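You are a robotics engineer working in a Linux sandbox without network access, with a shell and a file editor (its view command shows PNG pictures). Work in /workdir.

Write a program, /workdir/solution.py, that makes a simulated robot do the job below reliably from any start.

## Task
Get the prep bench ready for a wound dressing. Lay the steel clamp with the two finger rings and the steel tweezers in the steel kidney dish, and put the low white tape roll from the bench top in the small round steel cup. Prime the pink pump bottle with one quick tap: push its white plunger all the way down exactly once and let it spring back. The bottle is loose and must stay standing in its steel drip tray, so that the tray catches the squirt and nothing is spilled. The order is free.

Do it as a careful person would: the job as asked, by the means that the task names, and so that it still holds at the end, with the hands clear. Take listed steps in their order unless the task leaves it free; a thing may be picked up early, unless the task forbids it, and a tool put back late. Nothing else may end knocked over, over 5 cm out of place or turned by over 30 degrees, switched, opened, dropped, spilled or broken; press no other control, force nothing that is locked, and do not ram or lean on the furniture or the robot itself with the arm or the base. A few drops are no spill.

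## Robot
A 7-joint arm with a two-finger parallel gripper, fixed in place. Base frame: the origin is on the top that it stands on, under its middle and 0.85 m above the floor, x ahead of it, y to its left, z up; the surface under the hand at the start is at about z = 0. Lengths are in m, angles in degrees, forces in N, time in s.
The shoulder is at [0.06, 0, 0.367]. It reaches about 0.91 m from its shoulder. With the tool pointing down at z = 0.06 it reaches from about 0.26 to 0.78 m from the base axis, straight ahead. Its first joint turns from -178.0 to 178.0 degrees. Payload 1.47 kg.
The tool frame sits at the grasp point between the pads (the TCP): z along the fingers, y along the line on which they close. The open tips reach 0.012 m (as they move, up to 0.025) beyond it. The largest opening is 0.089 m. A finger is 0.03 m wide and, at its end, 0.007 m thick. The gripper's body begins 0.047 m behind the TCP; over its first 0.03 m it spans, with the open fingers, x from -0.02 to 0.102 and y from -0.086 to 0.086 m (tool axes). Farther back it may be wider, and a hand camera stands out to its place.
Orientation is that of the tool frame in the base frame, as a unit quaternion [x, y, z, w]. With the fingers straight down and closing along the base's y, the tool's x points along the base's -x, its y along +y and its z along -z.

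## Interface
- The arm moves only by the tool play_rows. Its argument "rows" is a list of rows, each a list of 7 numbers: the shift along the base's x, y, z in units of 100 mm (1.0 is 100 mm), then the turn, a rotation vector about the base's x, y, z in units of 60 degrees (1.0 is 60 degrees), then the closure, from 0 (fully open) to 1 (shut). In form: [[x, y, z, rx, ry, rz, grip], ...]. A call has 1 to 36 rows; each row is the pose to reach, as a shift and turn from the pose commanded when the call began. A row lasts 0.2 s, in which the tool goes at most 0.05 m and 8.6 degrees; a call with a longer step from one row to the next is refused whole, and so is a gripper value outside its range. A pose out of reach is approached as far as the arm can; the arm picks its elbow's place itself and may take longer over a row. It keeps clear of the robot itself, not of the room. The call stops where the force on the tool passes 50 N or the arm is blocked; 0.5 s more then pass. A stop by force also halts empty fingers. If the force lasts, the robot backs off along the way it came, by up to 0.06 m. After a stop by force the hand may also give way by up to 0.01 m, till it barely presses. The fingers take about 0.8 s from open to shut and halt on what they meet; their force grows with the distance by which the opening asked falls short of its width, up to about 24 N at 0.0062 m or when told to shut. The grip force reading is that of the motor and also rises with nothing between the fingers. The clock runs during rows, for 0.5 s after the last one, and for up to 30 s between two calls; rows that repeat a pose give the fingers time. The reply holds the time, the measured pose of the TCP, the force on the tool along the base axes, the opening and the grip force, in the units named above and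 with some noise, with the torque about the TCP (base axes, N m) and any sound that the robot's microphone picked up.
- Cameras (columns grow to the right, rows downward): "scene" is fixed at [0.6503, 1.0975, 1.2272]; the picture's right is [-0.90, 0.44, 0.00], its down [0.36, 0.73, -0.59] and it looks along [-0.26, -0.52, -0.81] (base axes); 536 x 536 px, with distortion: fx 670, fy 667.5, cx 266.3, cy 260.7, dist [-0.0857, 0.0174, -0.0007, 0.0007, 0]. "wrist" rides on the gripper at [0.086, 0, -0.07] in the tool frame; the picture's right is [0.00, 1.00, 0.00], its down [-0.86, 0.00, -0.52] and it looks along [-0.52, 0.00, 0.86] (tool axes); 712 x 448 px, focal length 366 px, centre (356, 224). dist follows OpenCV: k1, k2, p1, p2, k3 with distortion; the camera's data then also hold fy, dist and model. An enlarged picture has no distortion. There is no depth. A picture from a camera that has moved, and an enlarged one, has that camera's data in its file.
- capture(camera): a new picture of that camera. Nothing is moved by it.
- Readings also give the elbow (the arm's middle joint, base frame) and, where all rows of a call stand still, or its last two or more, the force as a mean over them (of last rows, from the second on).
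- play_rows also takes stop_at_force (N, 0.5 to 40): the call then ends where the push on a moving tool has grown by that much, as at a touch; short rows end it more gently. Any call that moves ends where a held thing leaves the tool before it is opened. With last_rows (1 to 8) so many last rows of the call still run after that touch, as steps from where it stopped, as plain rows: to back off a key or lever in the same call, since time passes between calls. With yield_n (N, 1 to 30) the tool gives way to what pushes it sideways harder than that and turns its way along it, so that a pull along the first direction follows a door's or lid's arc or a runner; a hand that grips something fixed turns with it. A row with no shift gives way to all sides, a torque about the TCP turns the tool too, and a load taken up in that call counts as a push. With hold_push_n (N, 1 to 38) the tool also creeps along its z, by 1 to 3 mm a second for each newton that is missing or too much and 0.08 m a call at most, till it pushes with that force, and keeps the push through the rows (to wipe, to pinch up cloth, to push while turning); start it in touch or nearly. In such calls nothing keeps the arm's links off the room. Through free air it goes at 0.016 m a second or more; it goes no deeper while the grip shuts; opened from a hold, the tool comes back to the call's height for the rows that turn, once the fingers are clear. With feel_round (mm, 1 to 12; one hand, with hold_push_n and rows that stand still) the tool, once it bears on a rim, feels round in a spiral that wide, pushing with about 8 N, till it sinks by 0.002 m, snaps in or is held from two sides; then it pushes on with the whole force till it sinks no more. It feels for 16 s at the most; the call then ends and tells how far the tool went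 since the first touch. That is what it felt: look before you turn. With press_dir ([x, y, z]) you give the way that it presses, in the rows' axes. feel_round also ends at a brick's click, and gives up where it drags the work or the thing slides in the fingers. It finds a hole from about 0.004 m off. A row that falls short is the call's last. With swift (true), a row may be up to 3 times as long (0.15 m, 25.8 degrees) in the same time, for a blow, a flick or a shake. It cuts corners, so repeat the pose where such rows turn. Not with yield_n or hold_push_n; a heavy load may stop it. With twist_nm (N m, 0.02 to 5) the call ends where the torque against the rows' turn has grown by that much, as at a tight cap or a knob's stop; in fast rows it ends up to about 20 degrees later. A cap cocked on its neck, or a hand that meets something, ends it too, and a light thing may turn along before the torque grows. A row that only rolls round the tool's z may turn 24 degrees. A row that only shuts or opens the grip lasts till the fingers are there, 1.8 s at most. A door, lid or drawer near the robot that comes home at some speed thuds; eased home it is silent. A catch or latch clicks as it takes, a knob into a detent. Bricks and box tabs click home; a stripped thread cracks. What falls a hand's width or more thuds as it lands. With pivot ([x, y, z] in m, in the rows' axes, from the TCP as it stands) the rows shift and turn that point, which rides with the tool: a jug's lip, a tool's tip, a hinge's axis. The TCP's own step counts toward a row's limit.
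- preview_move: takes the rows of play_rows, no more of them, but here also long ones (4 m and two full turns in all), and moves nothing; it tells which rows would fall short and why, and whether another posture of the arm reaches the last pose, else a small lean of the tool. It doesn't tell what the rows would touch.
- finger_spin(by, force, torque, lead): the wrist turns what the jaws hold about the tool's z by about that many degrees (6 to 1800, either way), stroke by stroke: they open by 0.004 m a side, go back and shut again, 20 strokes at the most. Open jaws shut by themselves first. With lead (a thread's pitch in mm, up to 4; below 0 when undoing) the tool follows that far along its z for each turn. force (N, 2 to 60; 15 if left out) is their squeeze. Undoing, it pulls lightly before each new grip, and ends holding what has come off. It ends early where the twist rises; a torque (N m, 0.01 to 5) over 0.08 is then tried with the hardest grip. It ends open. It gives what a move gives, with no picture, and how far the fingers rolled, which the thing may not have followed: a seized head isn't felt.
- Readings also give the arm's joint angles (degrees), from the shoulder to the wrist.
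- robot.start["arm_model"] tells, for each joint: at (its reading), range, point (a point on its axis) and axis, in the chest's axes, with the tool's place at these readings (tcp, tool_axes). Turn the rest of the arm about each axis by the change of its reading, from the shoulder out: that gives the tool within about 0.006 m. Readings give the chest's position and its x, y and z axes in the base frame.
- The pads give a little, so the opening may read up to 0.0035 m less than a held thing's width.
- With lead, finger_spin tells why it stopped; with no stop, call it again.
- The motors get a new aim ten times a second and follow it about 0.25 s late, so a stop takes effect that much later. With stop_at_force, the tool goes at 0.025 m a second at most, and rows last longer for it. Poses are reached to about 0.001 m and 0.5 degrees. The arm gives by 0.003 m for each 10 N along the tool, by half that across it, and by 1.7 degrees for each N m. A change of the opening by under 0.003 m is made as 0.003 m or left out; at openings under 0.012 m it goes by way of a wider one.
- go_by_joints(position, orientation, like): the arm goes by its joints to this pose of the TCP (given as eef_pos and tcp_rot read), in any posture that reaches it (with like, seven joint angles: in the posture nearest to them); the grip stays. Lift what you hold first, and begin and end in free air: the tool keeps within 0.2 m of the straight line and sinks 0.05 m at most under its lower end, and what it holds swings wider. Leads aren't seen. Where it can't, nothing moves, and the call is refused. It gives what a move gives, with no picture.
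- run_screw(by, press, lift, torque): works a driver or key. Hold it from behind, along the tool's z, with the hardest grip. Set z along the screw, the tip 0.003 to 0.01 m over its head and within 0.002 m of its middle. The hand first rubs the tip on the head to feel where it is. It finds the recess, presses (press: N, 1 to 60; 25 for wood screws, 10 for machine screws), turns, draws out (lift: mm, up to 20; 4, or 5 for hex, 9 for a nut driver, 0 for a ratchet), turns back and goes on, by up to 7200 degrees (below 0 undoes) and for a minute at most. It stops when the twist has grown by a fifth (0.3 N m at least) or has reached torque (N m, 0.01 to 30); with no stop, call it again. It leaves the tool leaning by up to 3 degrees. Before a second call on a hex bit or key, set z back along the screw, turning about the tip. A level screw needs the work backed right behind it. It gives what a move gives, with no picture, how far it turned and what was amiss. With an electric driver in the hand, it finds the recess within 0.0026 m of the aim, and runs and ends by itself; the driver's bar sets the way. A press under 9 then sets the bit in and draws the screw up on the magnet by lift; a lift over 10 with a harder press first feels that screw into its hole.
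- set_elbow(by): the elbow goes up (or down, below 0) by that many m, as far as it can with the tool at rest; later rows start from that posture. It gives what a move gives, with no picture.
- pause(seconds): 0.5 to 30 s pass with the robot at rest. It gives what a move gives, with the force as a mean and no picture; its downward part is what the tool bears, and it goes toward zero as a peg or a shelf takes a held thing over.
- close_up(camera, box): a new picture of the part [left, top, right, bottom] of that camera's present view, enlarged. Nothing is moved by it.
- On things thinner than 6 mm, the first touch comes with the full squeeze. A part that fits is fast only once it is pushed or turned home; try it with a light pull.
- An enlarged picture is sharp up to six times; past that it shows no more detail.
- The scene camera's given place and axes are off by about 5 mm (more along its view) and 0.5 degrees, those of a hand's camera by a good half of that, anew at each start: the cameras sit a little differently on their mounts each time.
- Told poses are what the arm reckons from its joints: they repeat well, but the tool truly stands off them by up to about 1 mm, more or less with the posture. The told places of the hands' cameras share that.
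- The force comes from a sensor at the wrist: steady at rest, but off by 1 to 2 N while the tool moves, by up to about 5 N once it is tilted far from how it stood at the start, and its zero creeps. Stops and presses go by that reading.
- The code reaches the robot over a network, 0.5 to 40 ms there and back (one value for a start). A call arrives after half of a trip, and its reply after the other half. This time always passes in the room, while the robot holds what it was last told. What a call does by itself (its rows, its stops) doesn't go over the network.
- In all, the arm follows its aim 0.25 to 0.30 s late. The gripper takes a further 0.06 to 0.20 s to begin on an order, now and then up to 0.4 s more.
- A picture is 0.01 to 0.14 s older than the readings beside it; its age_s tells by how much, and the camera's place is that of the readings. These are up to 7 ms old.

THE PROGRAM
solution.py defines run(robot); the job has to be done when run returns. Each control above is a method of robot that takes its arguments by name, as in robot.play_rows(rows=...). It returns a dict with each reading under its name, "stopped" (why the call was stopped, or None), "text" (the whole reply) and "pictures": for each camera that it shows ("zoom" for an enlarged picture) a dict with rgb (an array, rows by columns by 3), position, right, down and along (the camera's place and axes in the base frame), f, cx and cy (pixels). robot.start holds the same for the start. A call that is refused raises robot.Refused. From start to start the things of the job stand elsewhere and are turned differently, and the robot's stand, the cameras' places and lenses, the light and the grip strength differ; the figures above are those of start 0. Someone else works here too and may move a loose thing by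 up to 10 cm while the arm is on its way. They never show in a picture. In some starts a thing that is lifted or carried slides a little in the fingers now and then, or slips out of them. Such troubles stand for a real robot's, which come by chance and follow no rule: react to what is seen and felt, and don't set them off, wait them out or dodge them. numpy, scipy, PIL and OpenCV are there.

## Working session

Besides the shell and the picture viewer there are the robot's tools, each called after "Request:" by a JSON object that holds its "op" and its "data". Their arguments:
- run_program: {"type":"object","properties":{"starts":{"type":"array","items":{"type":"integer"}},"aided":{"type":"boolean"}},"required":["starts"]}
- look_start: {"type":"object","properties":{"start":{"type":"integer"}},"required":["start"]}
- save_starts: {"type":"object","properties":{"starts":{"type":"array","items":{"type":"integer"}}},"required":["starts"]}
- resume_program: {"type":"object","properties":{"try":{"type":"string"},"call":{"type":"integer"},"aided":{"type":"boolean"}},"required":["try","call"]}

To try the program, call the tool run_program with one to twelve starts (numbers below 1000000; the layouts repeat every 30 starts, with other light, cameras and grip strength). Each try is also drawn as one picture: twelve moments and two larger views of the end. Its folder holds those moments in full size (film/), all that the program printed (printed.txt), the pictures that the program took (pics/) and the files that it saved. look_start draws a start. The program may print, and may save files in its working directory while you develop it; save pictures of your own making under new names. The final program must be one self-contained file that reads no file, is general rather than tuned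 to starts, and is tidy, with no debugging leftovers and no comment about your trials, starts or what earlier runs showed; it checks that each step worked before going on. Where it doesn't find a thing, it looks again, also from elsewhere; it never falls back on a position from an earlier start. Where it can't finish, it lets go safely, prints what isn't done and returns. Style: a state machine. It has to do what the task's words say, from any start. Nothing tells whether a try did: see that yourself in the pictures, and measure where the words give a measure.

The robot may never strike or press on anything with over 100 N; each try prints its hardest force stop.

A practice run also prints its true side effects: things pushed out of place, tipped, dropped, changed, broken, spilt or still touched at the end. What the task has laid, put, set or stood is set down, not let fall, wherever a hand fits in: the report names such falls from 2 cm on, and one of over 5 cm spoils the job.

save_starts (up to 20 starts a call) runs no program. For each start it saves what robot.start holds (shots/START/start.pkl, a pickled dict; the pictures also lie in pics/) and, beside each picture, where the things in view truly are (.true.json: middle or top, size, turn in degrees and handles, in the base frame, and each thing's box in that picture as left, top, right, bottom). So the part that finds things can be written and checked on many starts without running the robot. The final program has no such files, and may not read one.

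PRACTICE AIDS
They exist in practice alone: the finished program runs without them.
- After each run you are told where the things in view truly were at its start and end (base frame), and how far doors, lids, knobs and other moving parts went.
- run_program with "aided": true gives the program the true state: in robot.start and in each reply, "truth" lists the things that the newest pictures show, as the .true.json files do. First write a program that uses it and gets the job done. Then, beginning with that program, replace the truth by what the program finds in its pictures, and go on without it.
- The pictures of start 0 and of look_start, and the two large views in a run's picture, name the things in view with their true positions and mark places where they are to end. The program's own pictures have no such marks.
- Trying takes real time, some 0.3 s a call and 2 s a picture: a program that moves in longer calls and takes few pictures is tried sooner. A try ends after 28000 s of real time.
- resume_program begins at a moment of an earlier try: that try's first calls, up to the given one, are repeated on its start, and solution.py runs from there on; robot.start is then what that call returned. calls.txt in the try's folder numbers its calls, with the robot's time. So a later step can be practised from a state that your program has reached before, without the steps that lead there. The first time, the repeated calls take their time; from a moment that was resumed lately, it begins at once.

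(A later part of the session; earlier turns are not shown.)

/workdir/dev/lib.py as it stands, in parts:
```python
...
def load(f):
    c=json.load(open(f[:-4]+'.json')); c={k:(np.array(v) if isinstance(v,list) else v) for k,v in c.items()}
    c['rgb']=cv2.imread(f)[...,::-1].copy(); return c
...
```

```bash
cd /workdir && cat src/60_planner.py src/70_job.py
```

```text
# ---------------------------------------------------------------- planning

TOUCH_FORCE = 3.5   # N
HOVER = 0.075       # the hand lines up this far from where it is to work
EYE_HEIGHT = 0.38


@dataclass
class Option:
    """A pose to work at, the pose from which it is approached, and what speaks against it."""
    final: np.ndarray
    hover: np.ndarray
    cost: float
    opening: float = FULL_OPENING
    seat: np.ndarray = None
    is_detour: bool = False


class Planner:
    """Knows where things stand, and chooses poses and routes that keep clear of them."""

    def __init__(self, start):
        self.kinematics = Kinematics(start)
        self.places = {}
        self.clutter = np.empty((0, 3))
        self.open_sky = np.vstack([circle(0.2, 0), circle(0.05, 0, *start["eef_pos"][:2])])[:, :2]

    def note(self, shape, pose):
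        self.places[shape] = pose
        self.open_sky = np.vstack([self.open_sky, circle(0.05, 0, *origin(pose)[:2])[:, :2]])
        self.open_sky = self.open_sky[ConvexHull(self.open_sky).vertices]

    def note_clutter(self, points, target):
        """Replace what was known round the target by newly measured points, less those on known things."""
        for shape, pose in self.places.items():
            body = moved(pose, shape.body)
            points = points[(beyond(body[:, :2], points) > 0.008) | (points[:, 2] > body[:, 2].max() + 0.03)]
        self.clutter = np.vstack([self.clutter[length((self.clutter - target)[:, :2]) > 0.12], points])

    def strain(self, poses, balls, ignore=()):
        """How awkward or tight each pose is; infinite where the arm can't be there."""
        angles, joints, reached = self.kinematics.solve(poses)
        forearm = joints[:, 5:6] + np.linspace(0, 0.6, 4)[:, None] * (joints[:, 3:4] - joints[:, 5:6])
        centres = np.concatenate([moved(poses, balls[:, :3]), forearm], 1)
        radii = np.append(balls[:, 3], [0.05] * 4)
        solids = [moved(pose, shape.body) for shape, pose in self.places.items() if shape not in ignore]
        tree = cKDTree(np.vstack([self.clutter, *solids]))
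        to_things = (tree.query(centres, distance_upper_bound=0.1)[0] - radii).min(1)
        to_stand = (stand_distance(centres) - radii).min(1)
        to_bench = (centres[..., 2] - radii)[:, radii > 0.01].min(1)
        overhang = (beyond(self.open_sky, centres) * (centres[..., 2] + radii > 0.42)).max(1)
        bend = np.abs(angles)
        awkward = [(bend[:, 6] - 145) / 15, (bend[:, 4] - 50) / 30, (bend[:, 3] - 160) / 8, (50 - bend[:, 3]) / 10,
                   (15 - angles[:, 5]) / 15, overhang / 0.015]
        strain = sum(np.maximum(0, term) ** 2 for term in awkward)
        strain += sum(12 * np.exp(-gap / 0.008) for gap in (to_things, to_stand - 0.005, to_bench))
        return np.where(reached & (to_stand > 0.003) & (to_things > -0.002) & (to_bench > 0.002), strain, np.inf)

    def weighed(self, options, balls, ignore=()):
        """The options that the arm can take, with their strain added, best first."""
        poses = np.array([(option.final, option.hover) for option in options])
        strains = self.strain(poses.reshape(-1, 4, 4), balls, ignore).reshape(-1, 2).max(1)
        options = [replace(option, cost=option.cost + strain) for option, strain in zip(options, strains)]
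        return sorted((option for option in options if option.cost < np.inf), key=lambda option: option.cost)

    def routes(self, start, goal, balls):
        """Clear ways from one pose to another, best first."""
        ways = [arc(start, goal, lift, radius) for lift in (0, 0.06, 0.14, 0.25) for radius in (None, 0.3, 0.42, 0.55)]
        strains = np.split(self.strain(np.concatenate(ways), balls), np.cumsum([len(way) for way in ways]))
        costs = [(strain + 1) @ length(np.diff(origin(way), axis=0, prepend=[origin(start)]))
                 if np.isfinite(strain[2:]).all() else np.inf for way, strain in zip(ways, strains)]
        return [ways[i] for i in np.argsort(costs) if costs[i] < np.inf]

    def looks(self, target):
        """Poses from which the hand camera looks down at a point."""
        yaws, pitches = np.meshgrid(heading(target - SHOULDER) + np.arange(-150, 151, 30), np.arange(-10, 71, 10))
        options = []
        for turn in hand_turn(yaws.ravel(), pitches.ravel()):
            gaze = turn[:3, :3] @ GAZE
            camera = target + gaze * (EYE_HEIGHT - target[2] / 2) / gaze[2]
            hidden = np.mean([stand_distance(np.linspace(spot, camera, 40)).min() == 0
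                              for spot in target + circle(0.05, 0)[::6]])
            pose = frame(camera) @ turn @ frame(-CAMERA[0])
            options.append(Option(pose, pose, 15 * (1 + gaze[2]) + 10 * hidden))
        return self.weighed(options, hand_balls(FULL_OPENING))

    def grasps(self, shape, pose, goal):
        """Ways to grip a thing, weighed together with the way to set it down afterwards."""
        options = []
        for grip in GRIPS[shape]:
            holds = []
            for yaw, pitch in grip.stances:
                seat = np.linalg.inv(grip.hold(yaw, pitch))
                for skew in grip.skews:
                    final = pose @ grip.hold(yaw + skew, pitch)
                    cost = grip.cost + (pitch / 25) ** 2 + abs(skew) / 8
                    holds.append(Option(final, final @ frame(-HOVER * UP), cost, grip.opening, seat))
            for option in self.weighed(holds, hand_balls(grip.opening), [shape])[:12]:
                landings = self.landings(Load(shape, option.seat, grip.width), goal)
                onward = min([landing.cost for landing in landings[:1]] + [DETOUR_COST])
                options.append(replace(option, cost=option.cost + onward))
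        return options

    def landings(self, load, goal):
        """Ways to set a held thing down in its goal.  The fingers don't fit into the cup, so they stop at its rim."""
        options = []
        for lay, cost in LAYS[load.shape]:
            final = self.places[goal] @ lay @ np.linalg.inv(load.seat)
            if goal is CUP:
                final = raised(final, CUP.level - tip_height(final, load.width))
            options.append(Option(final, raised(final, HOVER), cost))
        return self.weighed(options, hand_balls(load.width + RELEASE), [load.shape, CUP if goal is CUP else None])

    def detours(self, load, near):
        """Ways to set a held thing down on a free part of the bench, where an upright hand can take it again."""
        spots = np.array([(near[0] + x, near[1] + y, 0) for x, y in itertools.product(np.arange(-4, 5) * 0.05, repeat=2)])
        bench = np.vstack([circle(0.05, 0), *(origin(pose) for pose in self.places.values())])
        options = []
        for spot, yaw in itertools.product(spots[beyond(bench[:, :2], spots) == 0], range(0, 360, 30)):
            final = frame(spot, yaw * UP) @ np.linalg.inv(load.seat)
            unhandy = ((length((spot - SHOULDER)[:2]) - 0.42) / 0.07) ** 2 + 5 * length(spot - near)
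            options.append(Option(final, raised(final, 0.04), DETOUR_COST + unhandy, is_detour=True))
        balls = hand_balls(0.05, load)
        balls[:, 3] = np.maximum(balls[:, 3], 0.01)
        return self.weighed(options, balls, [load.shape])

    def taps(self):
        """Poses with the shut fingertips resting on the middle of the plunger."""
        top = origin(self.places[PUMP]) + PLUNGER_HEIGHT * UP
        options = []
        for yaw, pitch in itertools.product(range(-60, 61, 20), range(15, 66, 5)):
            edge = np.array([-FINGER_WIDTH / 2, 0, tip_reach(0)])
            final = frame(top) @ hand_turn(heading(top - SHOULDER) + yaw, pitch) @ frame(-edge)
            options.append(Option(final, raised(final, 0.05), (yaw / 20) ** 2 + ((pitch - 35) / 15) ** 2, 0.0))
        return self.weighed(options, hand_balls(0), [PUMP])


def beyond(region, points):
    """How far each point lies outside the convex hull of a region, seen from above."""
    sides = ConvexHull(region).equations
    return np.maximum(0, (points[..., :2] @ sides[:, :2].T + sides[:, 2]).max(-1))


def arc(start, goal, lift, radius):
    """Poses along a smooth swing round the shoulder that rises first, and bends towards a radius if one is given."""
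    offsets = [origin(pose) - SHOULDER for pose in (start, goal)]
    ends = np.array([[length(offset[:2]), heading(offset), offset[2], *hand_angles(pose)]
                     for offset, pose in zip(offsets, (start, goal))])
    guides = ends[[0, 0, 1, 1]]
    guides[1:3, 2] = ends[:, 2].max() + lift
    if radius:
        guides[1:3, 0] = radius
    for count in itertools.count(3, 2):
        t = (1 - np.cos(np.linspace(0.3, np.pi - 0.3, count)) / np.cos(0.3))[:, None] / 2
        reach, bearing, height, *angles = (((1, 3, 3, 1) * t ** (0, 1, 2, 3) * (1 - t) ** (3, 2, 1, 0)) @ guides).T
        places = np.column_stack([reach * np.cos(np.radians(bearing)), reach * np.sin(np.radians(bearing)), height])
        poses = frame(SHOULDER + places) @ hand_turn(*angles)
        if length(np.diff(places, axis=0)).max() < 0.04 and length(turn_between(poses[:-1], poses[1:])).max() < 8:
            return poses[1:]


# ---------------------------------------------------------------- the job

class State(Enum):
    SURVEY = auto()
    CHOOSE = auto()
    INSPECT = auto()
    APPROACH = auto()
    GRASP = auto()
    CARRY = auto()
    SET_DOWN = auto()
    CHECK = auto()
    AIM = auto()
    TAP = auto()
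    RECOVER = auto()
    FINISH = auto()


@dataclass
class Step:
    thing: Shape
    goal: Shape = None
    done: bool = False
    setbacks: int = 0
    trouble: str = ""


class Job:
    def __init__(self, robot):
        self.robot, self.arm, self.planner = robot, Arm(robot), Planner(robot.start)
        self.steps = [Step(TWEEZERS, DISH), Step(CLAMP, DISH), Step(TAPE, CUP), Step(PUMP)]
        self.step = self.plan = None

    def run(self):
        state = State.SURVEY
        while state:
            try:
                state = getattr(self, state.name.lower())()
            except (Setback, self.robot.Refused) as setback:
                print("setback", state, setback)
                self.step.setbacks += 1
                self.step.trouble = str(setback)
                state = State.FINISH if state is State.RECOVER else State.RECOVER

    def locate(self, shape, view):
        sightings = find(view, shape, origin(self.planner.places[shape]), 0.14)
        if not sightings or sightings[0].score < shape.good:
            sightings = find(self.arm.picture("scene"), shape, origin(self.planner.places[shape]), 0.3)
        if not sightings or sightings[0].score < shape.good:
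            raise Setback(f"the {shape.name} is not to be seen")
        self.planner.note(shape, sightings[0].pose)

    def head_for(self, options):
        """Go to the hover of the best option that can be reached; tells whether the hand was there already."""
        start = self.arm.pose

        def distance(option):
            return length(origin(option.hover) - origin(start)) + length(turn_between(start, option.hover)) * 1.5 * MM

        for option in sorted(options, key=lambda option: option.cost + 2 * np.sqrt(distance(option)))[:12]:
            for route in self.planner.routes(start, option.hover, self.arm.balls)[:2]:
                if self.arm.can_follow(np.concatenate([route, straight(option.hover, option.final, 0.04)])):
                    self.plan = option
                    if not self.arm.load:
                        self.arm.opening = option.opening
                    self.arm.follow(route)
                    return distance(option) < 0.015
        raise Setback(f"no clear way to reach the place")

    def survey(self):
        for camera, tiles in (("scene", 3), ("wrist", 2)):
            view = self.arm.panorama(camera, tiles)
            for shape in (CLAMP, TWEEZERS, TAPE, CUP, DISH, PUMP):
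                sightings = find_anywhere(view, shape)
                if sightings and sightings[0].score > shape.good:
                    self.planner.note(shape, sightings[0].pose)
        return State.CHOOSE

    def choose(self):
        for self.step in self.steps:
            if not self.step.done and self.step.setbacks < 4:
                return State.INSPECT if self.step.goal else State.AIM
        return State.FINISH

    def inspect(self):
        for shape in (self.step.goal, self.step.thing):
            target = origin(self.planner.places[shape])
            self.arm.raise_elbow()
            self.head_for(self.planner.looks(target))
            views = [self.arm.picture()]
            self.locate(shape, views[0])
            for turn in (135, -135):
                aside = frame(turn=(heading(target - SHOULDER) + turn) * UP)[:3, 0] * 0.03
                self.arm.glide(frame(aside) @ self.plan.final, 0.045)
                views.append(self.arm.picture())
            self.planner.note_clutter(standing_points(views), target)
        return State.APPROACH

    def approach(self):
        thing = self.step.thing
        if self.head_for(self.planner.grasps(thing, self.planner.places[thing], self.step.goal)):
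            return State.GRASP
        self.locate(thing, self.arm.picture())
        return State.APPROACH

    def grasp(self):
        thing, arm = self.step.thing, self.arm
        height = arm.feel_for(self.plan.final, 0 if thing is TAPE else 6 * MM)
        self.robot.say("   TOUCH", round(height * 1000, 1))
        if height > 3 * MM:
            raise Setback("the fingers met something on the way down")
        if thing is not TAPE:
            arm.glide(raised(arm.pose, 1.8 * MM))
        arm.set_opening(0)
        self.robot.say("   WIDTH", arm.width)
        if arm.width < 1.5 * MM:
            raise Setback("the fingers shut on nothing")
        arm.load = Load(thing, self.plan.seat, arm.width)
        self.source = self.planner.places.pop(thing)
        arm.glide(self.plan.hover, 0.015)
        self.arm.picture()
        return State.CARRY

    def carry(self):
        if self.head_for(self.planner.landings(self.arm.load, self.step.goal) + self.planner.detours(self.arm.load, origin(self.arm.pose))):
            return State.SET_DOWN
        if self.plan.is_detour:
            return State.SET_DOWN
        self.locate(self.step.goal, self.arm.picture())
        return State.CARRY

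    def set_down(self):
        arm = self.arm
        height = arm.feel_for(self.plan.final, 1 * MM if self.step.goal is CUP and not self.plan.is_detour else 8 * MM)
        self.robot.say("   TOUCH", round(height * 1000, 1))
        arm.glide(raised(arm.pose, 1.5 * MM))
        arm.set_opening(arm.width + RELEASE)
        self.planner.note(arm.load.shape, arm.pose @ arm.load.seat)
        arm.load = None
        arm.glide(self.plan.hover, 0.015)
        return State.INSPECT if self.plan.is_detour else State.CHECK

    def check(self):
        self.arm.set_opening(FULL_OPENING)
        self.locate(self.step.goal, self.arm.picture())
        self.planner.places.pop(self.step.thing)
        self.step.done = True
        return State.CHOOSE

    def aim(self):
        self.arm.raise_elbow()
        if self.head_for(self.planner.taps()):
            return State.TAP
        self.locate(PUMP, self.arm.picture())
        return State.AIM

    def tap(self):
        arm, rest = self.arm, self.plan.final
        arm.glide(raised(rest, 4 * MM))
        arm.tap(rest, PLUNGER_TRAVEL + 1 * MM)
        arm.glide(self.plan.hover)
        self.step.done = True
        self.locate(PUMP, arm.picture())
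        return State.CHOOSE

    def recover(self):
        arm = self.arm
        if arm.load:
            self.planner.note(arm.load.shape, frame(origin(arm.pose) * (1, 1, 0)))
            if arm.width > 0.0015:
                arm.feel_for(raised(arm.pose, -origin(arm.pose @ arm.load.seat)[2]), 0.01)
                arm.set_opening(arm.width + RELEASE)
            arm.load = None
        arm.play(straight(arm.pose, arm.pose @ frame(-0.06 * UP), 0.02))
        return State.CHOOSE

    def finish(self):
        for shape in (PUMP, DISH, CUP):
            self.head_for(self.planner.looks(origin(self.planner.places[shape]) + shape.level * UP))
            self.arm.picture()
        for step in self.steps:
            if not step.done:
                print("Not done:", step.thing.name, step.trouble)


def run(robot):
    Job(robot).run()
```

```bash
cd /workdir && cat dev/build.sh dev/hook.py dev/fake.py dev/ev3.py dev/ev4.py dev/vw.py dev/sm.sh solution.py
```

```text
cd /workdir; cat src/*.py > dev/sol.py
"""dev wrapper: logs, saves views with truth, optional truth-based finding"""
import os,sys,pickle,time,importlib
sys.path.insert(0,'/workdir/dev')
import sol; importlib.reload(sol)
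from sol import *
NAMES={CLAMP:'artery clamp',TWEEZERS:'dressing forceps',TAPE:'white surgical tape',CUP:'steel gallipot',DISH:'steel kidney dish',PUMP:'skin antiseptic pump head'}
def tpose(t,shape):
    if shape.name==PUMP.name:
        h=np.array(t['handles'][0]); return frame((*h[:2],0),heading(np.array(t['centre'])-h)*UP)
    return frame((*t['centre'][:2],t['foot_top_z'][0]),(t['yaw'] if shape.period else 0)*UP)
class Spy:
    def __init__(s,robot):
        s._r=robot; s.truth={}; s.fresh=set(); s.log=open('log.txt','w'); s.n=0; s.upd(robot.start); s.last=robot.start
    def say(s,*a): print(*a,file=s.log,flush=True)
    def upd(s,r):
        if r.get('truth') and r.get('pictures'):
            T=r['truth']; T=T['things'] if isinstance(T,dict) and 'things' in T else T
            s.fresh=set()
            for t in T:
                o=s.truth.get(t['name'])
                if o and np.linalg.norm(np.subtract(o['centre'],t['centre']))>0.003: s.say('   TRUTH',t['name'],o['centre'],'->',t['centre'],t.get('yaw'),t.get('tilt'))
                s.truth[t['name']]=t; s.fresh.add(t['name'])
    def __getattr__(s,k):
        a=getattr(s._r,k)
        if k in('start','Refused'): return a
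        def f(**kw):
            r=a(**kw); s.upd(r)
            if 'eef_pos' in r and k!='preview_move':
                s.last=r; s.say(f"  {k} n={len(kw.get('rows',[]))} t={r['time']} p={r['eef_pos']} F={r['ft_force']} w={r['gripper_width']} q={np.round(r['joint angles']).astype(int).tolist()}",(r['stopped'] or '')[:90],'SHORT' if 'out of reach' in r['text'] else '',*[f'{x}={r[x]}' for x in r if 'sound' in x or 'heard' in x])
            elif k=='preview_move' and 'short' in r['text']: s.say('  preview',r['text'][:200])
            return r
        return f
def run(robot,cheat=False,save=True):
    spy=Spy(robot); os.makedirs('views',exist_ok=True); cur={'state':''}
    job=sol.Job(spy)
    for st in sol.State:
        def wrap(name):
            g=getattr(job,name)
            def f():
                cur['state']=name; t=time.process_time(); spy.say('STATE',name,job.step.thing.name if job.step else '')
                try: return g()
                except (sol.Setback,robot.Refused) as e: spy.say('SETBACK',name,job.step.thing.name if job.step else '',e); raise
                finally:
                    dt=time.process_time()-t
                    if dt>1: spy.say(f'   cpu {dt:.1f}')
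                    if name in('approach','carry','aim') and job.plan: spy.say('   plan',origin(job.plan.final).round(3),hand_angles(job.plan.final).round(),round(job.plan.cost,1))
            setattr(job,name,f)
        wrap(st.name.lower())
    m0=job.arm.masked
    def masked(v):
        v=m0(v); spy.n+=1; v.n=spy.n; arm=job.arm
        if arm.load and NAMES[arm.load.shape] in spy.fresh:
            t=spy.truth[NAMES[arm.load.shape]]; e=arm.pose@arm.load.seat; d=np.linalg.inv(e)@tpose(t,arm.load.shape)
            spy.say('   held',(origin(d)*1000).round(1),round(float(heading(d[:3,0]))) if arm.load.shape.period else '','tilt',t.get('tilt'),'cz',round((t['centre'][2]-e[2,3])*1000,1))
        if save:
            d={k:x for k,x in v.__dict__.items() if k in('position','axes','focal','centre','distortion','size')}
            pickle.dump(dict(view=d,rgb=cv2.imencode('.png',v.rgb)[1],usable=cv2.imencode('.png',v.usable)[1],truth=dict(spy.truth),fresh=set(spy.fresh),state=cur['state'],thing=job.step.thing.name if job.step else '',pose=arm.pose,width=arm.width,load=(arm.load.shape.name,arm.load.seat) if arm.load else None),open(f'views/{spy.n:03d}_{cur["state"]}.pkl','wb'))
        return v
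    job.arm.masked=masked
    if cheat:
        def tf(view,shape,*a,**k):
            t=spy.truth.get(NAMES[shape]); return [Sighting(tpose(t,shape),1.0)] if t and (NAMES[shape] in spy.fresh or not a) else []
        sol.find=sol.find_anywhere=tf
    n0=job.planner.note
    def note(shape,pose):
        t=spy.truth.get(NAMES[shape]); e=''
        if t:
            T=tpose(t,shape); e=f"err {((origin(pose)-origin(T))*1000).round(1)} {round(float(wrapped(heading(pose[:3,0])-heading(T[:3,0]))))}"
        spy.say('   note',shape.name,origin(pose).round(3),round(float(heading(pose[:3,0]))),e,'view',spy.n); n0(shape,pose)
    job.planner.note=note
    try: job.run()
    finally: np.save('clutter.npy',job.planner.clutter); spy.say('END',spy.last['time'],'cpu',round(time.process_time()))
"""kinematic stand-in for smoke tests: python3 dev/fake.py starts..."""
from vw import *
import json,copy,hook
class Fake:
    class Refused(Exception): pass
    def __init__(s,n):
        s.start=pickle.load(open(f'/workdir/shots/{n}/start.pkl','rb')); s.T=json.load(open(f'/workdir/shots/{n}/pics/000_scene.true.json'))['things']; s.start['truth']=copy.deepcopy(s.T)
        s.pose=Arm(s).pose; s.w=0.089; s.t=0; s.held=None; s.K=Kinematics(s.start)
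    def r(s,stop=None):
        return dict(stopped=stop,text='',time=round(s.t,1),eef_pos=origin(s.pose).round(4).tolist(),tcp_rot=Rotation.from_matrix(s.pose[:3,:3]).as_quat().tolist(),ft_force=[0,0,20],gripper_width=round(s.w,4),**{'joint angles':s.K.solve(s.pose[None])[0][0].tolist()})
    def play_rows(s,rows,stop_at_force=None,swift=False):
        assert 1<=len(rows)<=36; R=np.array(rows); assert (R[:,6]>=0).all() and (R[:,6]<=1).all(); P=frame(origin(s.pose)+R[:,:3]*.1,R[:,3:6]*60)@frame(-origin(s.pose))@s.pose; Q=np.concatenate([s.pose[None],P]); k=3 if swift else 1
        assert length(np.diff(origin(Q),axis=0)).max()<.05*k and length(turn_between(Q[:-1],Q[1:])).max()<8.6*k
        stop=None; s.t+=.5
        for p in P:
            s.pose=p; s.t+=.2
            if stop_at_force and tip_height(p,s.w)<(0.004 if s.held else 0.0005): stop='changed by as much as was asked'; break
        w=0.089*(1-R[-1,6]); tip=moved(s.pose,np.array([[0,0,.025]]))[0]
        if s.held:
            t,seat=s.held; p=s.pose@seat; t['centre']=[*origin(p)[:2].round(3).tolist(),0.01]; t['yaw']=float(heading(p[:3,0])); t['foot_top_z']=[float(p[2,3]) if w==0 else 0.002,0]
            if w>s.w: s.held=None; s.w=w
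        elif w==0 and tip[2]<0.035:
            sh,t=min(((sh,t) for sh in(CLAMP,TWEEZERS,TAPE) for t in s.T if t['name']==NAMES[sh]),key=lambda a:length(moved(tpose(a[1],a[0]),a[0].body)-tip).min())
            s.held=(t,np.linalg.inv(s.pose)@tpose(t,sh)); s.w-=0.026
        else: s.w=w
        return s.r(stop)
    def preview_move(s,rows): assert len(rows)<=36; return dict(text='ok')
    def set_elbow(s,by): return s.r()
    def pause(s,seconds): return s.r()
    def capture(s,camera): return dict(pictures={camera:s.start['pictures'][camera]},truth=copy.deepcopy(s.T))
    def close_up(s,camera,box): return dict(pictures={'zoom':s.start['pictures'][camera]},truth=copy.deepcopy(s.T))
def one(n):
    os.makedirs(f'/tmp/f{n}',exist_ok=True); os.chdir(f'/tmp/f{n}'); f=Fake(n)
    V=[circle(0.015,0.06,*t['centre'][:2]) for t in f.T if 'vial' in t['name']]
    sol.standing_points=lambda v:np.vstack([np.empty((0,3))]+V)
    import io,contextlib; o=io.StringIO()
    with contextlib.redirect_stdout(o): hook.run(f,cheat=True,save=False)
    L=open('log.txt').read(); return f"{n} grasps {L.count('STATE grasp')} t={f.t:.0f} "+'|'.join(dict.fromkeys(o.getvalue().splitlines()))[:300]
if __name__=='__main__':
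    from multiprocessing import Pool
    with Pool(2) as p:
        for o in p.imap(one,[int(a) for a in sys.argv[1:]]): print(o,flush=True)
"""evaluate find() on saved views: python3 dev/ev3.py near|far runs-glob [shape prefixes] -> dev/res_<mode>.pkl"""
from vw import *
import collections
GOAL={CLAMP.name:DISH,TWEEZERS.name:DISH,TAPE.name:CUP}
def jobs(f,d,only):
    st=d['state']; th=SH.get(d['thing'])
    if st in('survey','search'): L=list(NAMES)
    elif st in('inspect','finish','review'): L=list(NAMES)
    elif st in('approach','aim','tap'): L=[th]
    elif st in('carry','set_down'): L=[GOAL[th.name]]
    elif st=='check': L=[GOAL[th.name],th] if th is not PUMP else [th]
    else: L=[]
    return [s for s in L if not only or any(o in s.name for o in only)]
def one(a):
    f,only=a; v=lv(f); d=v.d; out=[]
    for sh in jobs(f,d,only):
        t=d['truth'].get(NAMES[sh])
        if not t: continue
        T=tpose(t,sh); px=v.project(moved(T,sh.points)).astype(int); ins=v.shows(moved(T,sh.points)); vis=v.usable[px[ins,1],px[ins,0]].sum()/len(px)
        far=d['state'] in('survey','search'); inside=sh.name in GOAL and T[2,3]>0.0015 and not far
        if not far and d['state'] in('inspect','finish','review') and (vis<0.95 or length((origin(T)-v.position)[:2])>0.22): continue
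        if T[2,3]>0.03: continue
        t0=time.time(); foot=origin(T)*(1,1,0)
        if far: S=sol.find_anywhere(v,sh)
        elif inside: S=sol.find(v,getattr(sh,'laid',sh),foot+(0.008 if sh is CLAMP else 0.004)*UP,0.05)
        else: S=sol.find(v,sh,foot+(0.02,0.01,0),0.14)
        e=[length((origin(s.pose)-origin(T))[:2]) for s in S]
        ok=[x<(0.04 if far else 0.012) and (sh.period==0 or abs(wrapped((2 if sh is TWEEZERS else 1)*(heading(s.pose[:3,0])-heading(T[:3,0]))))<20) for s,x in zip(S,e)]
        tr=[s for s,o in zip(S,ok) if o]; fa=[s for s,o in zip(S,ok) if not o]
        out.append(dict(f=f,shape=sh.name,cat=('scene' if v.size[0]==v.size[1] else 'wide') if far else ('in-' if inside else '')+d['state'],vis=vis,T=T,true=tr[0] if tr else None,false=fa[0] if fa else None,dt=time.time()-t0))
    return out
def sc(s): return s.score if s else 0
if __name__=='__main__':
    from multiprocessing import Pool
    mode=sys.argv[1]; F=[]
    for r in sorted(glob.glob(sys.argv[2])):
        A=sorted(glob.glob(r+'/views/*.pkl')); I=[f for f in A if 'inspect' in f]
        F+=[f for f in A if 'survey' in f] if mode=='far' else [f for f in A if 'survey' not in f and 'search' not in f and 'inspect' not in f]+I[::3]
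    with Pool(2) as p: R=sum(p.map(one,[(f,sys.argv[3:]) for f in F],1),[])
    pickle.dump(R,open(f'dev/res_{mode}.pkl','wb')); G=collections.defaultdict(list)
    for r in R: G[r['shape'],r['cat']].append(r)
    for k in sorted(G):
        g=G[k]; tr=sorted(sc(r['true']) for r in g if mode!='far' or r['vis']>0.9); fa=sorted((sc(r['false']) for r in g),reverse=True)
        e=[length((origin(r['true'].pose)-origin(r['T']))[:2])*1000 for r in g if r['true']] or [0]
        print(f"{k[0][:9]:9s} {k[1]:10s} n={len(tr):2d} true",*[f'{x:.2f}' for x in tr[:4]],f'med {np.median(tr or [0]):.2f} | false',*[f'{x:.2f}' for x in fa[:3]],f"| err {np.median(e):.1f} {max(e):.1f} {np.mean([r['dt'] for r in g]):.1f}s")
"""worst cases: python3 dev/ev4.py mode n [shape or cat filters]"""
from ev3 import *
def crop(r,x,col,sz=150):
    v=lv(r['f']); sh=SH[r['shape']]; px=v.project(moved(x.pose,sh.points)); c=px.mean(0); rr=max(22,np.abs(px-c).max()*1.5)
    k=sz/2/rr; M=np.array([[k,0,sz/2-k*c[0]],[0,k,sz/2-k*c[1]]]); im=cv2.warpAffine(cv2.GaussianBlur(img(v),(0,0),max(.3,.4/k)),M,(sz,sz))
    for p in px[::5]: cv2.circle(im,tuple(int(a) for a in np.round((p-c)*k+sz/2)),0,col,-1)
    p=r['f'].split('/'); cv2.putText(im,f"{p[1][9:]}/{p[3][1:7]} {x.score:.2f}",(2,12),0,0.4,col,1); return im
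R=pickle.load(open(f'dev/res_{sys.argv[1]}.pkl','rb')); n=int(sys.argv[2]); o=[]
for name in SH:
    g=[r for r in R if r['shape']==name and all(any(b in r['shape']+r['cat'] for b in a.split(',')) if a[0]!='!' else a[1:] not in r['cat'] for a in sys.argv[3:])]
    if not g: continue
    o+=[crop(r,r['true'] or Sighting(r['T'],0),(0,255,0)) for r in sorted((r for r in g if sys.argv[1]!='far' or r['vis']>.9),key=lambda r:sc(r['true']))[:n]]
    o+=[crop(r,r['false'] or Sighting(r['T'],0),(0,0,255)) for r in sorted(g,key=lambda r:-sc(r['false']))[:n]]
mont(o,'dev/a.png',2*n)
import os; os.environ['OMP_NUM_THREADS']='1'; os.environ['OPENBLAS_NUM_THREADS']='1'
import sys,glob,pickle,time; sys.path.insert(0,'/workdir/dev')
from hook import *
from mont import mont
cv2.setNumThreads(1)
SH={s.name:s for s in NAMES}
def lv(f):
    d=pickle.load(open(f,'rb')); w=d['view']
    v=View(dict(rgb=cv2.imdecode(d['rgb'],1),position=w['position'],right=w['axes'][0],down=w['axes'][1],along=w['axes'][2],f=w['focal'][0],fy=w['focal'][1],cx=w['centre'][0]+.5,cy=w['centre'][1]+.5,dist=w['distortion']))
    v.usable=cv2.imdecode(d['usable'],0); v.d=d; return v
def img(v):
    im=v.rgb[...,::-1].copy(); c,_=cv2.findContours(1-v.usable,cv2.RETR_LIST,1); cv2.drawContours(im,c,-1,(0,255,255),1); return im
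def dots(im,v,P,col=None):
    for p,q in zip(v.project(P),P):
        c=col or [int(x) for x in cv2.applyColorMap(np.uint8([[min(255,q[2]*1200)]]),cv2.COLORMAP_JET)[0,0]]
        cv2.circle(im,tuple(int(round(a)) for a in p),0 if col else 1,c,-1)
    return im
for d in "$@"; do echo "== $d $(grep -h END $d/log.txt) $(grep -E TAP $d/log.txt)"; grep -E "TOUCH|WIDTH" $d/log.txt | tr -d '\n' | sed 's/   TOUCH/ T/g;s/   WIDTH/ W/g'; echo; grep held $d/log.txt | sed 's/.*tilt/t/' | tr '\n' ';'; echo; awk '/^STATE/{st=$2} /TRUTH/{if(st=="inspect"||st=="approach"||st=="aim"||st=="survey"||st=="finish")print st,$0} /SETBACK/{print substr($0,1,150)}' $d/log.txt; done
import sys; sys.path.insert(0,'/workdir/dev')
import hook
def run(robot): hook.run(robot,cheat=True)
```

View /workdir/start0/pics/000_scene.png

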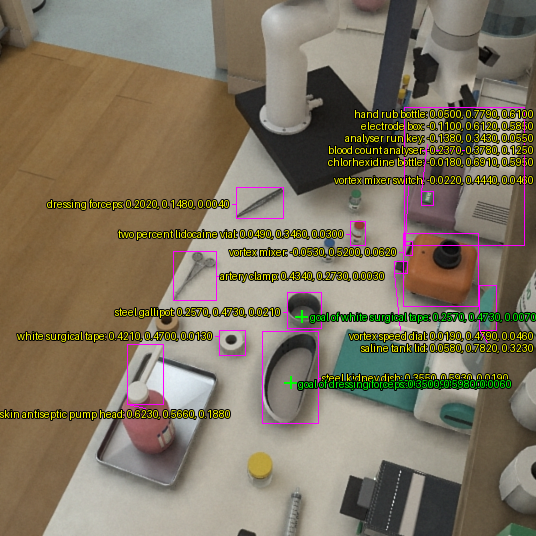

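```bash
cd /workdir && sh dev/build.sh && time python3 dev/ev3.py far 'runs/0*' && python3 dev/ev4.py far 4
```

```text
clamp     scene      n=14 true 0.59 0.64 0.68 0.68 med 0.72 | false 0.59 0.56 0.56 | err 10.6 18.8 8.6s
clamp     wide       n= 8 true 0.42 0.61 0.68 0.71 med 0.74 | false 0.54 0.52 0.51 | err 3.7 6.6 6.5s
kidney di scene      n=14 true 0.00 0.37 0.43 0.47 med 0.50 | false 0.50 0.46 0.41 | err 6.8 23.6 13.9s
kidney di wide       n= 7 true 0.48 0.71 0.72 0.78 med 0.78 | false 0.53 0.52 0.46 | err 4.8 38.6 10.3s
pump bott scene      n=14 true 0.43 0.50 0.51 0.57 med 0.63 | false 0.91 0.89 0.89 | err 6.5 16.7 11.7s
pump bott wide       n= 6 true 0.47 0.59 0.69 0.73 med 0.71 | false 0.75 0.71 0.70 | err 8.9 26.6 8.0s
steel cup scene      n=14 true 0.00 0.00 0.55 0.59 med 0.77 | false 0.51 0.50 0.49 | err 9.9 23.8 2.0s
steel cup wide       n= 4 true 0.00 0.63 0.68 0.77 med 0.66 | false 0.56 0.50 0.45 | err 3.8 35.3 1.1s
tweezers  scene      n=14 true 0.00 0.00 0.00 0.00 med 0.73 | false 0.75 0.73 0.73 | err 6.3 21.1 9.3s
tweezers  wide       n= 9 true 0.00 0.00 0.61 0.64 med 0.67 | false 0.85 0.80 0.75 | err 3.2 7.1 7.0s
white tap scene      n=14 true 0.88 0.88 0.89 0.91 med 0.92 | false 0.52 0.42 0.37 | err 7.0 20.1 1.9s
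white tap wide       n=13 true 0.74 0.90 0.92 0.92 med 0.93 | false 0.58 0.50 0.47 | err 2.7 7.1 0.9s
real	9m33.750s
user	18m19.448s
sys	0m27.674s
```

View /workdir/dev/a.png

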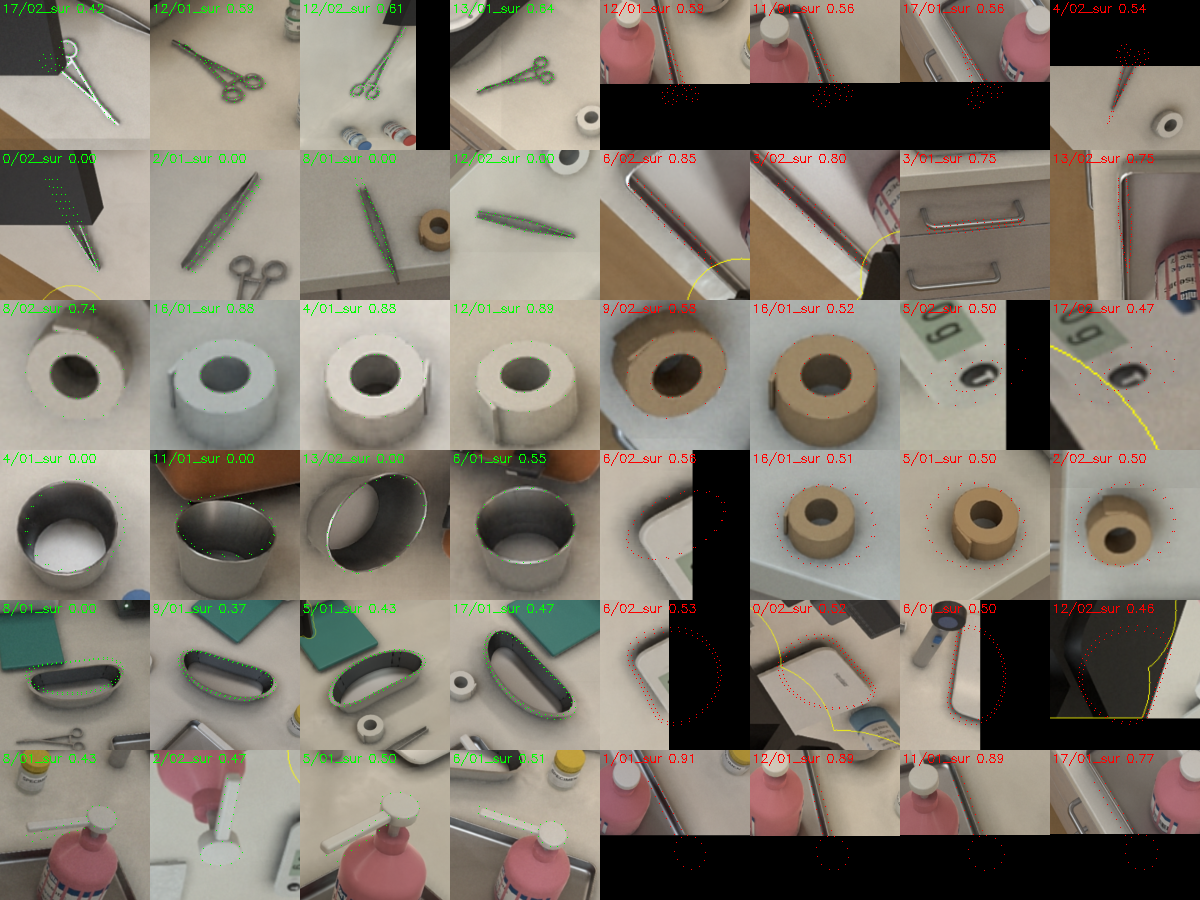

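```bash
cd /workdir && python3 dev/ev4.py near 4 '!in-' && python3 - <<'E'
import json,numpy as np
N=['artery clamp','dressing forceps','white surgical tape','steel gallipot','steel kidney dish','skin antiseptic pump head']
for n in range(20):
    T={}
    for c in('wrist','scene'):
        for t in json.load(open(f'shots/{n}/pics/000_{c}.true.json'))['things']: T.setdefault(t['name'],[t,''])[1]+=c[0]
    j=json.load(open(f'shots/{n}/pics/000_scene.json'))
    import pickle; s=pickle.load(open(f'shots/{n}/start.pkl','rb'))
    print(n,*[f"{T[k][0]['centre'][0]:.2f},{T[k][0]['centre'][1]:.2f}{T[k][1]:2s}" if k in T else '-' for k in N],'cam',np.round(s['pictures']['scene']['position'],1),'hand',np.round(s['eef_pos'],2))
E
```

```text
0 0.43,0.27ws 0.20,0.15ws 0.42,0.47ws 0.26,0.47ws 0.35,0.59ws 0.62,0.57ws cam [0.7 1.1 1.2] hand [-0.03  0.41  0.42]
1 0.40,0.46ws 0.22,0.35ws 0.29,0.23ws 0.09,0.45ws 0.36,0.57ws 0.62,0.57ws cam [0.9 0.6 0.9] hand [0.34 0.31 0.49]
2 0.35,-0.04ws 0.26,0.05ws 0.54,0.07ws 0.45,0.20ws 0.68,0.19ws 0.84,0.01ws cam [ 0.8 -0.5  0.9] hand [ 0.37 -0.14  0.48]
3 0.32,0.28ws 0.44,0.31ws 0.49,0.44ws 0.17,0.24ws 0.31,0.44ws 0.62,0.57ws cam [ 0.8 -0.2  0.8] hand [0.39 0.32 0.39]
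4 0.18,0.24ws 0.29,0.31ws 0.38,0.41ws 0.20,0.41ws 0.34,0.56ws 0.62,0.57ws cam [-0.3  0.3  1. ] hand [0.37 0.13 0.42]
5 0.35,0.32ws 0.34,0.44ws 0.29,0.46ws 0.17,0.35ws 0.27,0.57ws 0.59,0.60ws cam [ 0.5 -0.1  0.9] hand [0.27 0.35 0.42]
6 0.24,0.17ws 0.15,0.28ws 0.43,0.47ws 0.07,0.45ws 0.39,0.61ws 0.62,0.57ws cam [1.  0.1 1.2] hand [0.32 0.24 0.48]
7 0.73,0.84ws 0.57,0.57ws 0.57,0.72ws 0.69,0.46ws 0.53,0.41ws 0.30,0.35ws cam [0.9 0.9 1. ] hand [0.37 0.35 0.45]
8 0.38,0.46ws 0.47,0.32ws 0.32,0.23ws 0.26,0.30ws 0.35,0.59ws 0.62,0.57ws cam [ 0.7 -0.1  0.9] hand [0.18 0.37 0.44]
9 0.17,0.10ws 0.14,0.26ws 0.34,0.43ws 0.30,0.32ws 0.39,0.60ws 0.62,0.57ws cam [0.9 0.4 0.9] hand [0.36 0.14 0.44]
10 0.22,0.36ws 0.39,0.37ws 0.34,0.49ws 0.23,0.50ws 0.33,0.64ws 0.59,0.60ws cam [1.  1.  1.1] hand [0.37 0.13 0.38]
11 0.19,0.19ws 0.43,0.27ws 0.41,0.47ws 0.08,0.56ws 0.27,0.50ws 0.62,0.57ws cam [1.  0.8 0.7] hand [0.19 0.38 0.43]
12 0.21,-0.05ws 0.33,-0.32ws 0.23,-0.28ws 0.48,-0.15ws 0.60,-0.31ws 0.57,-0.55ws cam [ 0.8 -0.9  0.8] hand [ 0.2  -0.42  0.39]
13 0.20,-0.01ws 0.39,0.10ws 0.36,0.01ws 0.31,0.31ws 0.73,0.26ws 0.79,0.01ws cam [ 0.8 -0.3  1. ] hand [ 0.32 -0.05  0.47]
14 0.26,0.21ws 0.37,0.31ws 0.32,0.40ws 0.15,0.38ws 0.30,0.52ws 0.55,0.57ws cam [0.6 1.  0.8] hand [0.24 0.42 0.47]
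15 0.82,0.82ws 0.74,0.77ws 0.66,0.71ws 0.77,0.45ws 0.53,0.45ws 0.30,0.35ws cam [1.3 1.  0.7] hand [0.44 0.2  0.45]
16 0.11,0.15ws 0.34,0.29ws 0.21,0.33ws 0.21,0.44ws 0.35,0.56ws 0.59,0.53ws cam [1.2 0.  1.1] hand [0.34 0.11 0.49]
17 0.19,0.21ws 0.10,0.27ws 0.32,0.49ws -0.00,0.43ws 0.28,0.59ws 0.55,0.57ws cam [0.8 0.5 0.9] hand [0.08 0.37 0.43]
18 0.27,-0.00ws 0.52,0.02ws 0.40,-0.07ws 0.40,0.29ws 0.62,0.19ws 0.84,0.01ws cam [ 0.4 -0.6  0.8] hand [0.47 0.25 0.39]
19 0.22,0.25ws 0.30,0.35ws 0.45,0.40ws 0.04,0.41ws 0.26,0.48ws 0.59,0.53ws cam [0.6 0.9 0.9] hand [0.36 0.4  0.42]
```

View /workdir/dev/a.png

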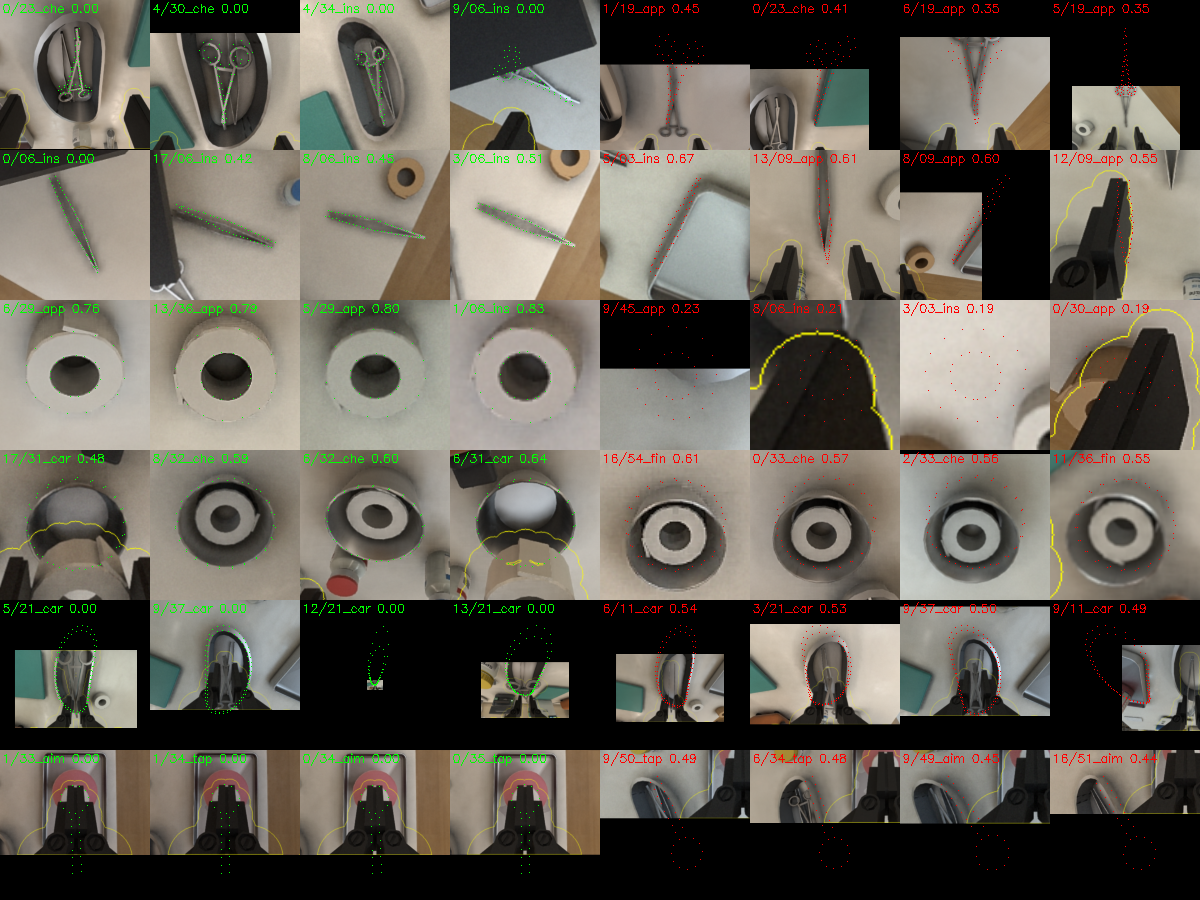

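```bash
cd /workdir && python3 - <<'E'
import json,numpy as np,collections
C=collections.defaultdict(list)
for n in range(20):
    T={}
    for c in('wrist','scene'):
        for t in json.load(open(f'shots/{n}/pics/000_{c}.true.json'))['things']: T[t['name']]=t
    for k,t in T.items(): C[k].append(t)
print('; '.join(f"{k} x{len(v)} {np.round(np.array(v[0].get('size',[0]))*1000).astype(int).tolist()}" for k,v in sorted(C.items(),key=lambda a:-len(a[1])) if 'foot_top_z' in v[0] and abs(v[0]['foot_top_z'][0])<0.03))
E
```

```text
artery clamp x20 [134, 60, 6]; steel kidney dish x20 [204, 87, 38]; dressing forceps x20 [140, 15, 8]; white surgical tape x20 [48, 48, 25]; steel gallipot x20 [72, 68, 43]; one percent lidocaine vial x6 [30, 30, 60]; two percent lidocaine vial x5 [30, 30, 60]; beige surgical tape x3 [48, 48, 25]; skin antiseptic pump x2 [86, 86, 155]; blood count analyser x1 [180, 270, 250]; vortex mixer x1 [130, 140, 123]; steel instrument tray x1 [240, 160, 24]; dermatoscope x1 [54, 28, 177]; specimen pot x1 [46, 46, 66]; cefazolin vial x1 [29, 29, 58]
```

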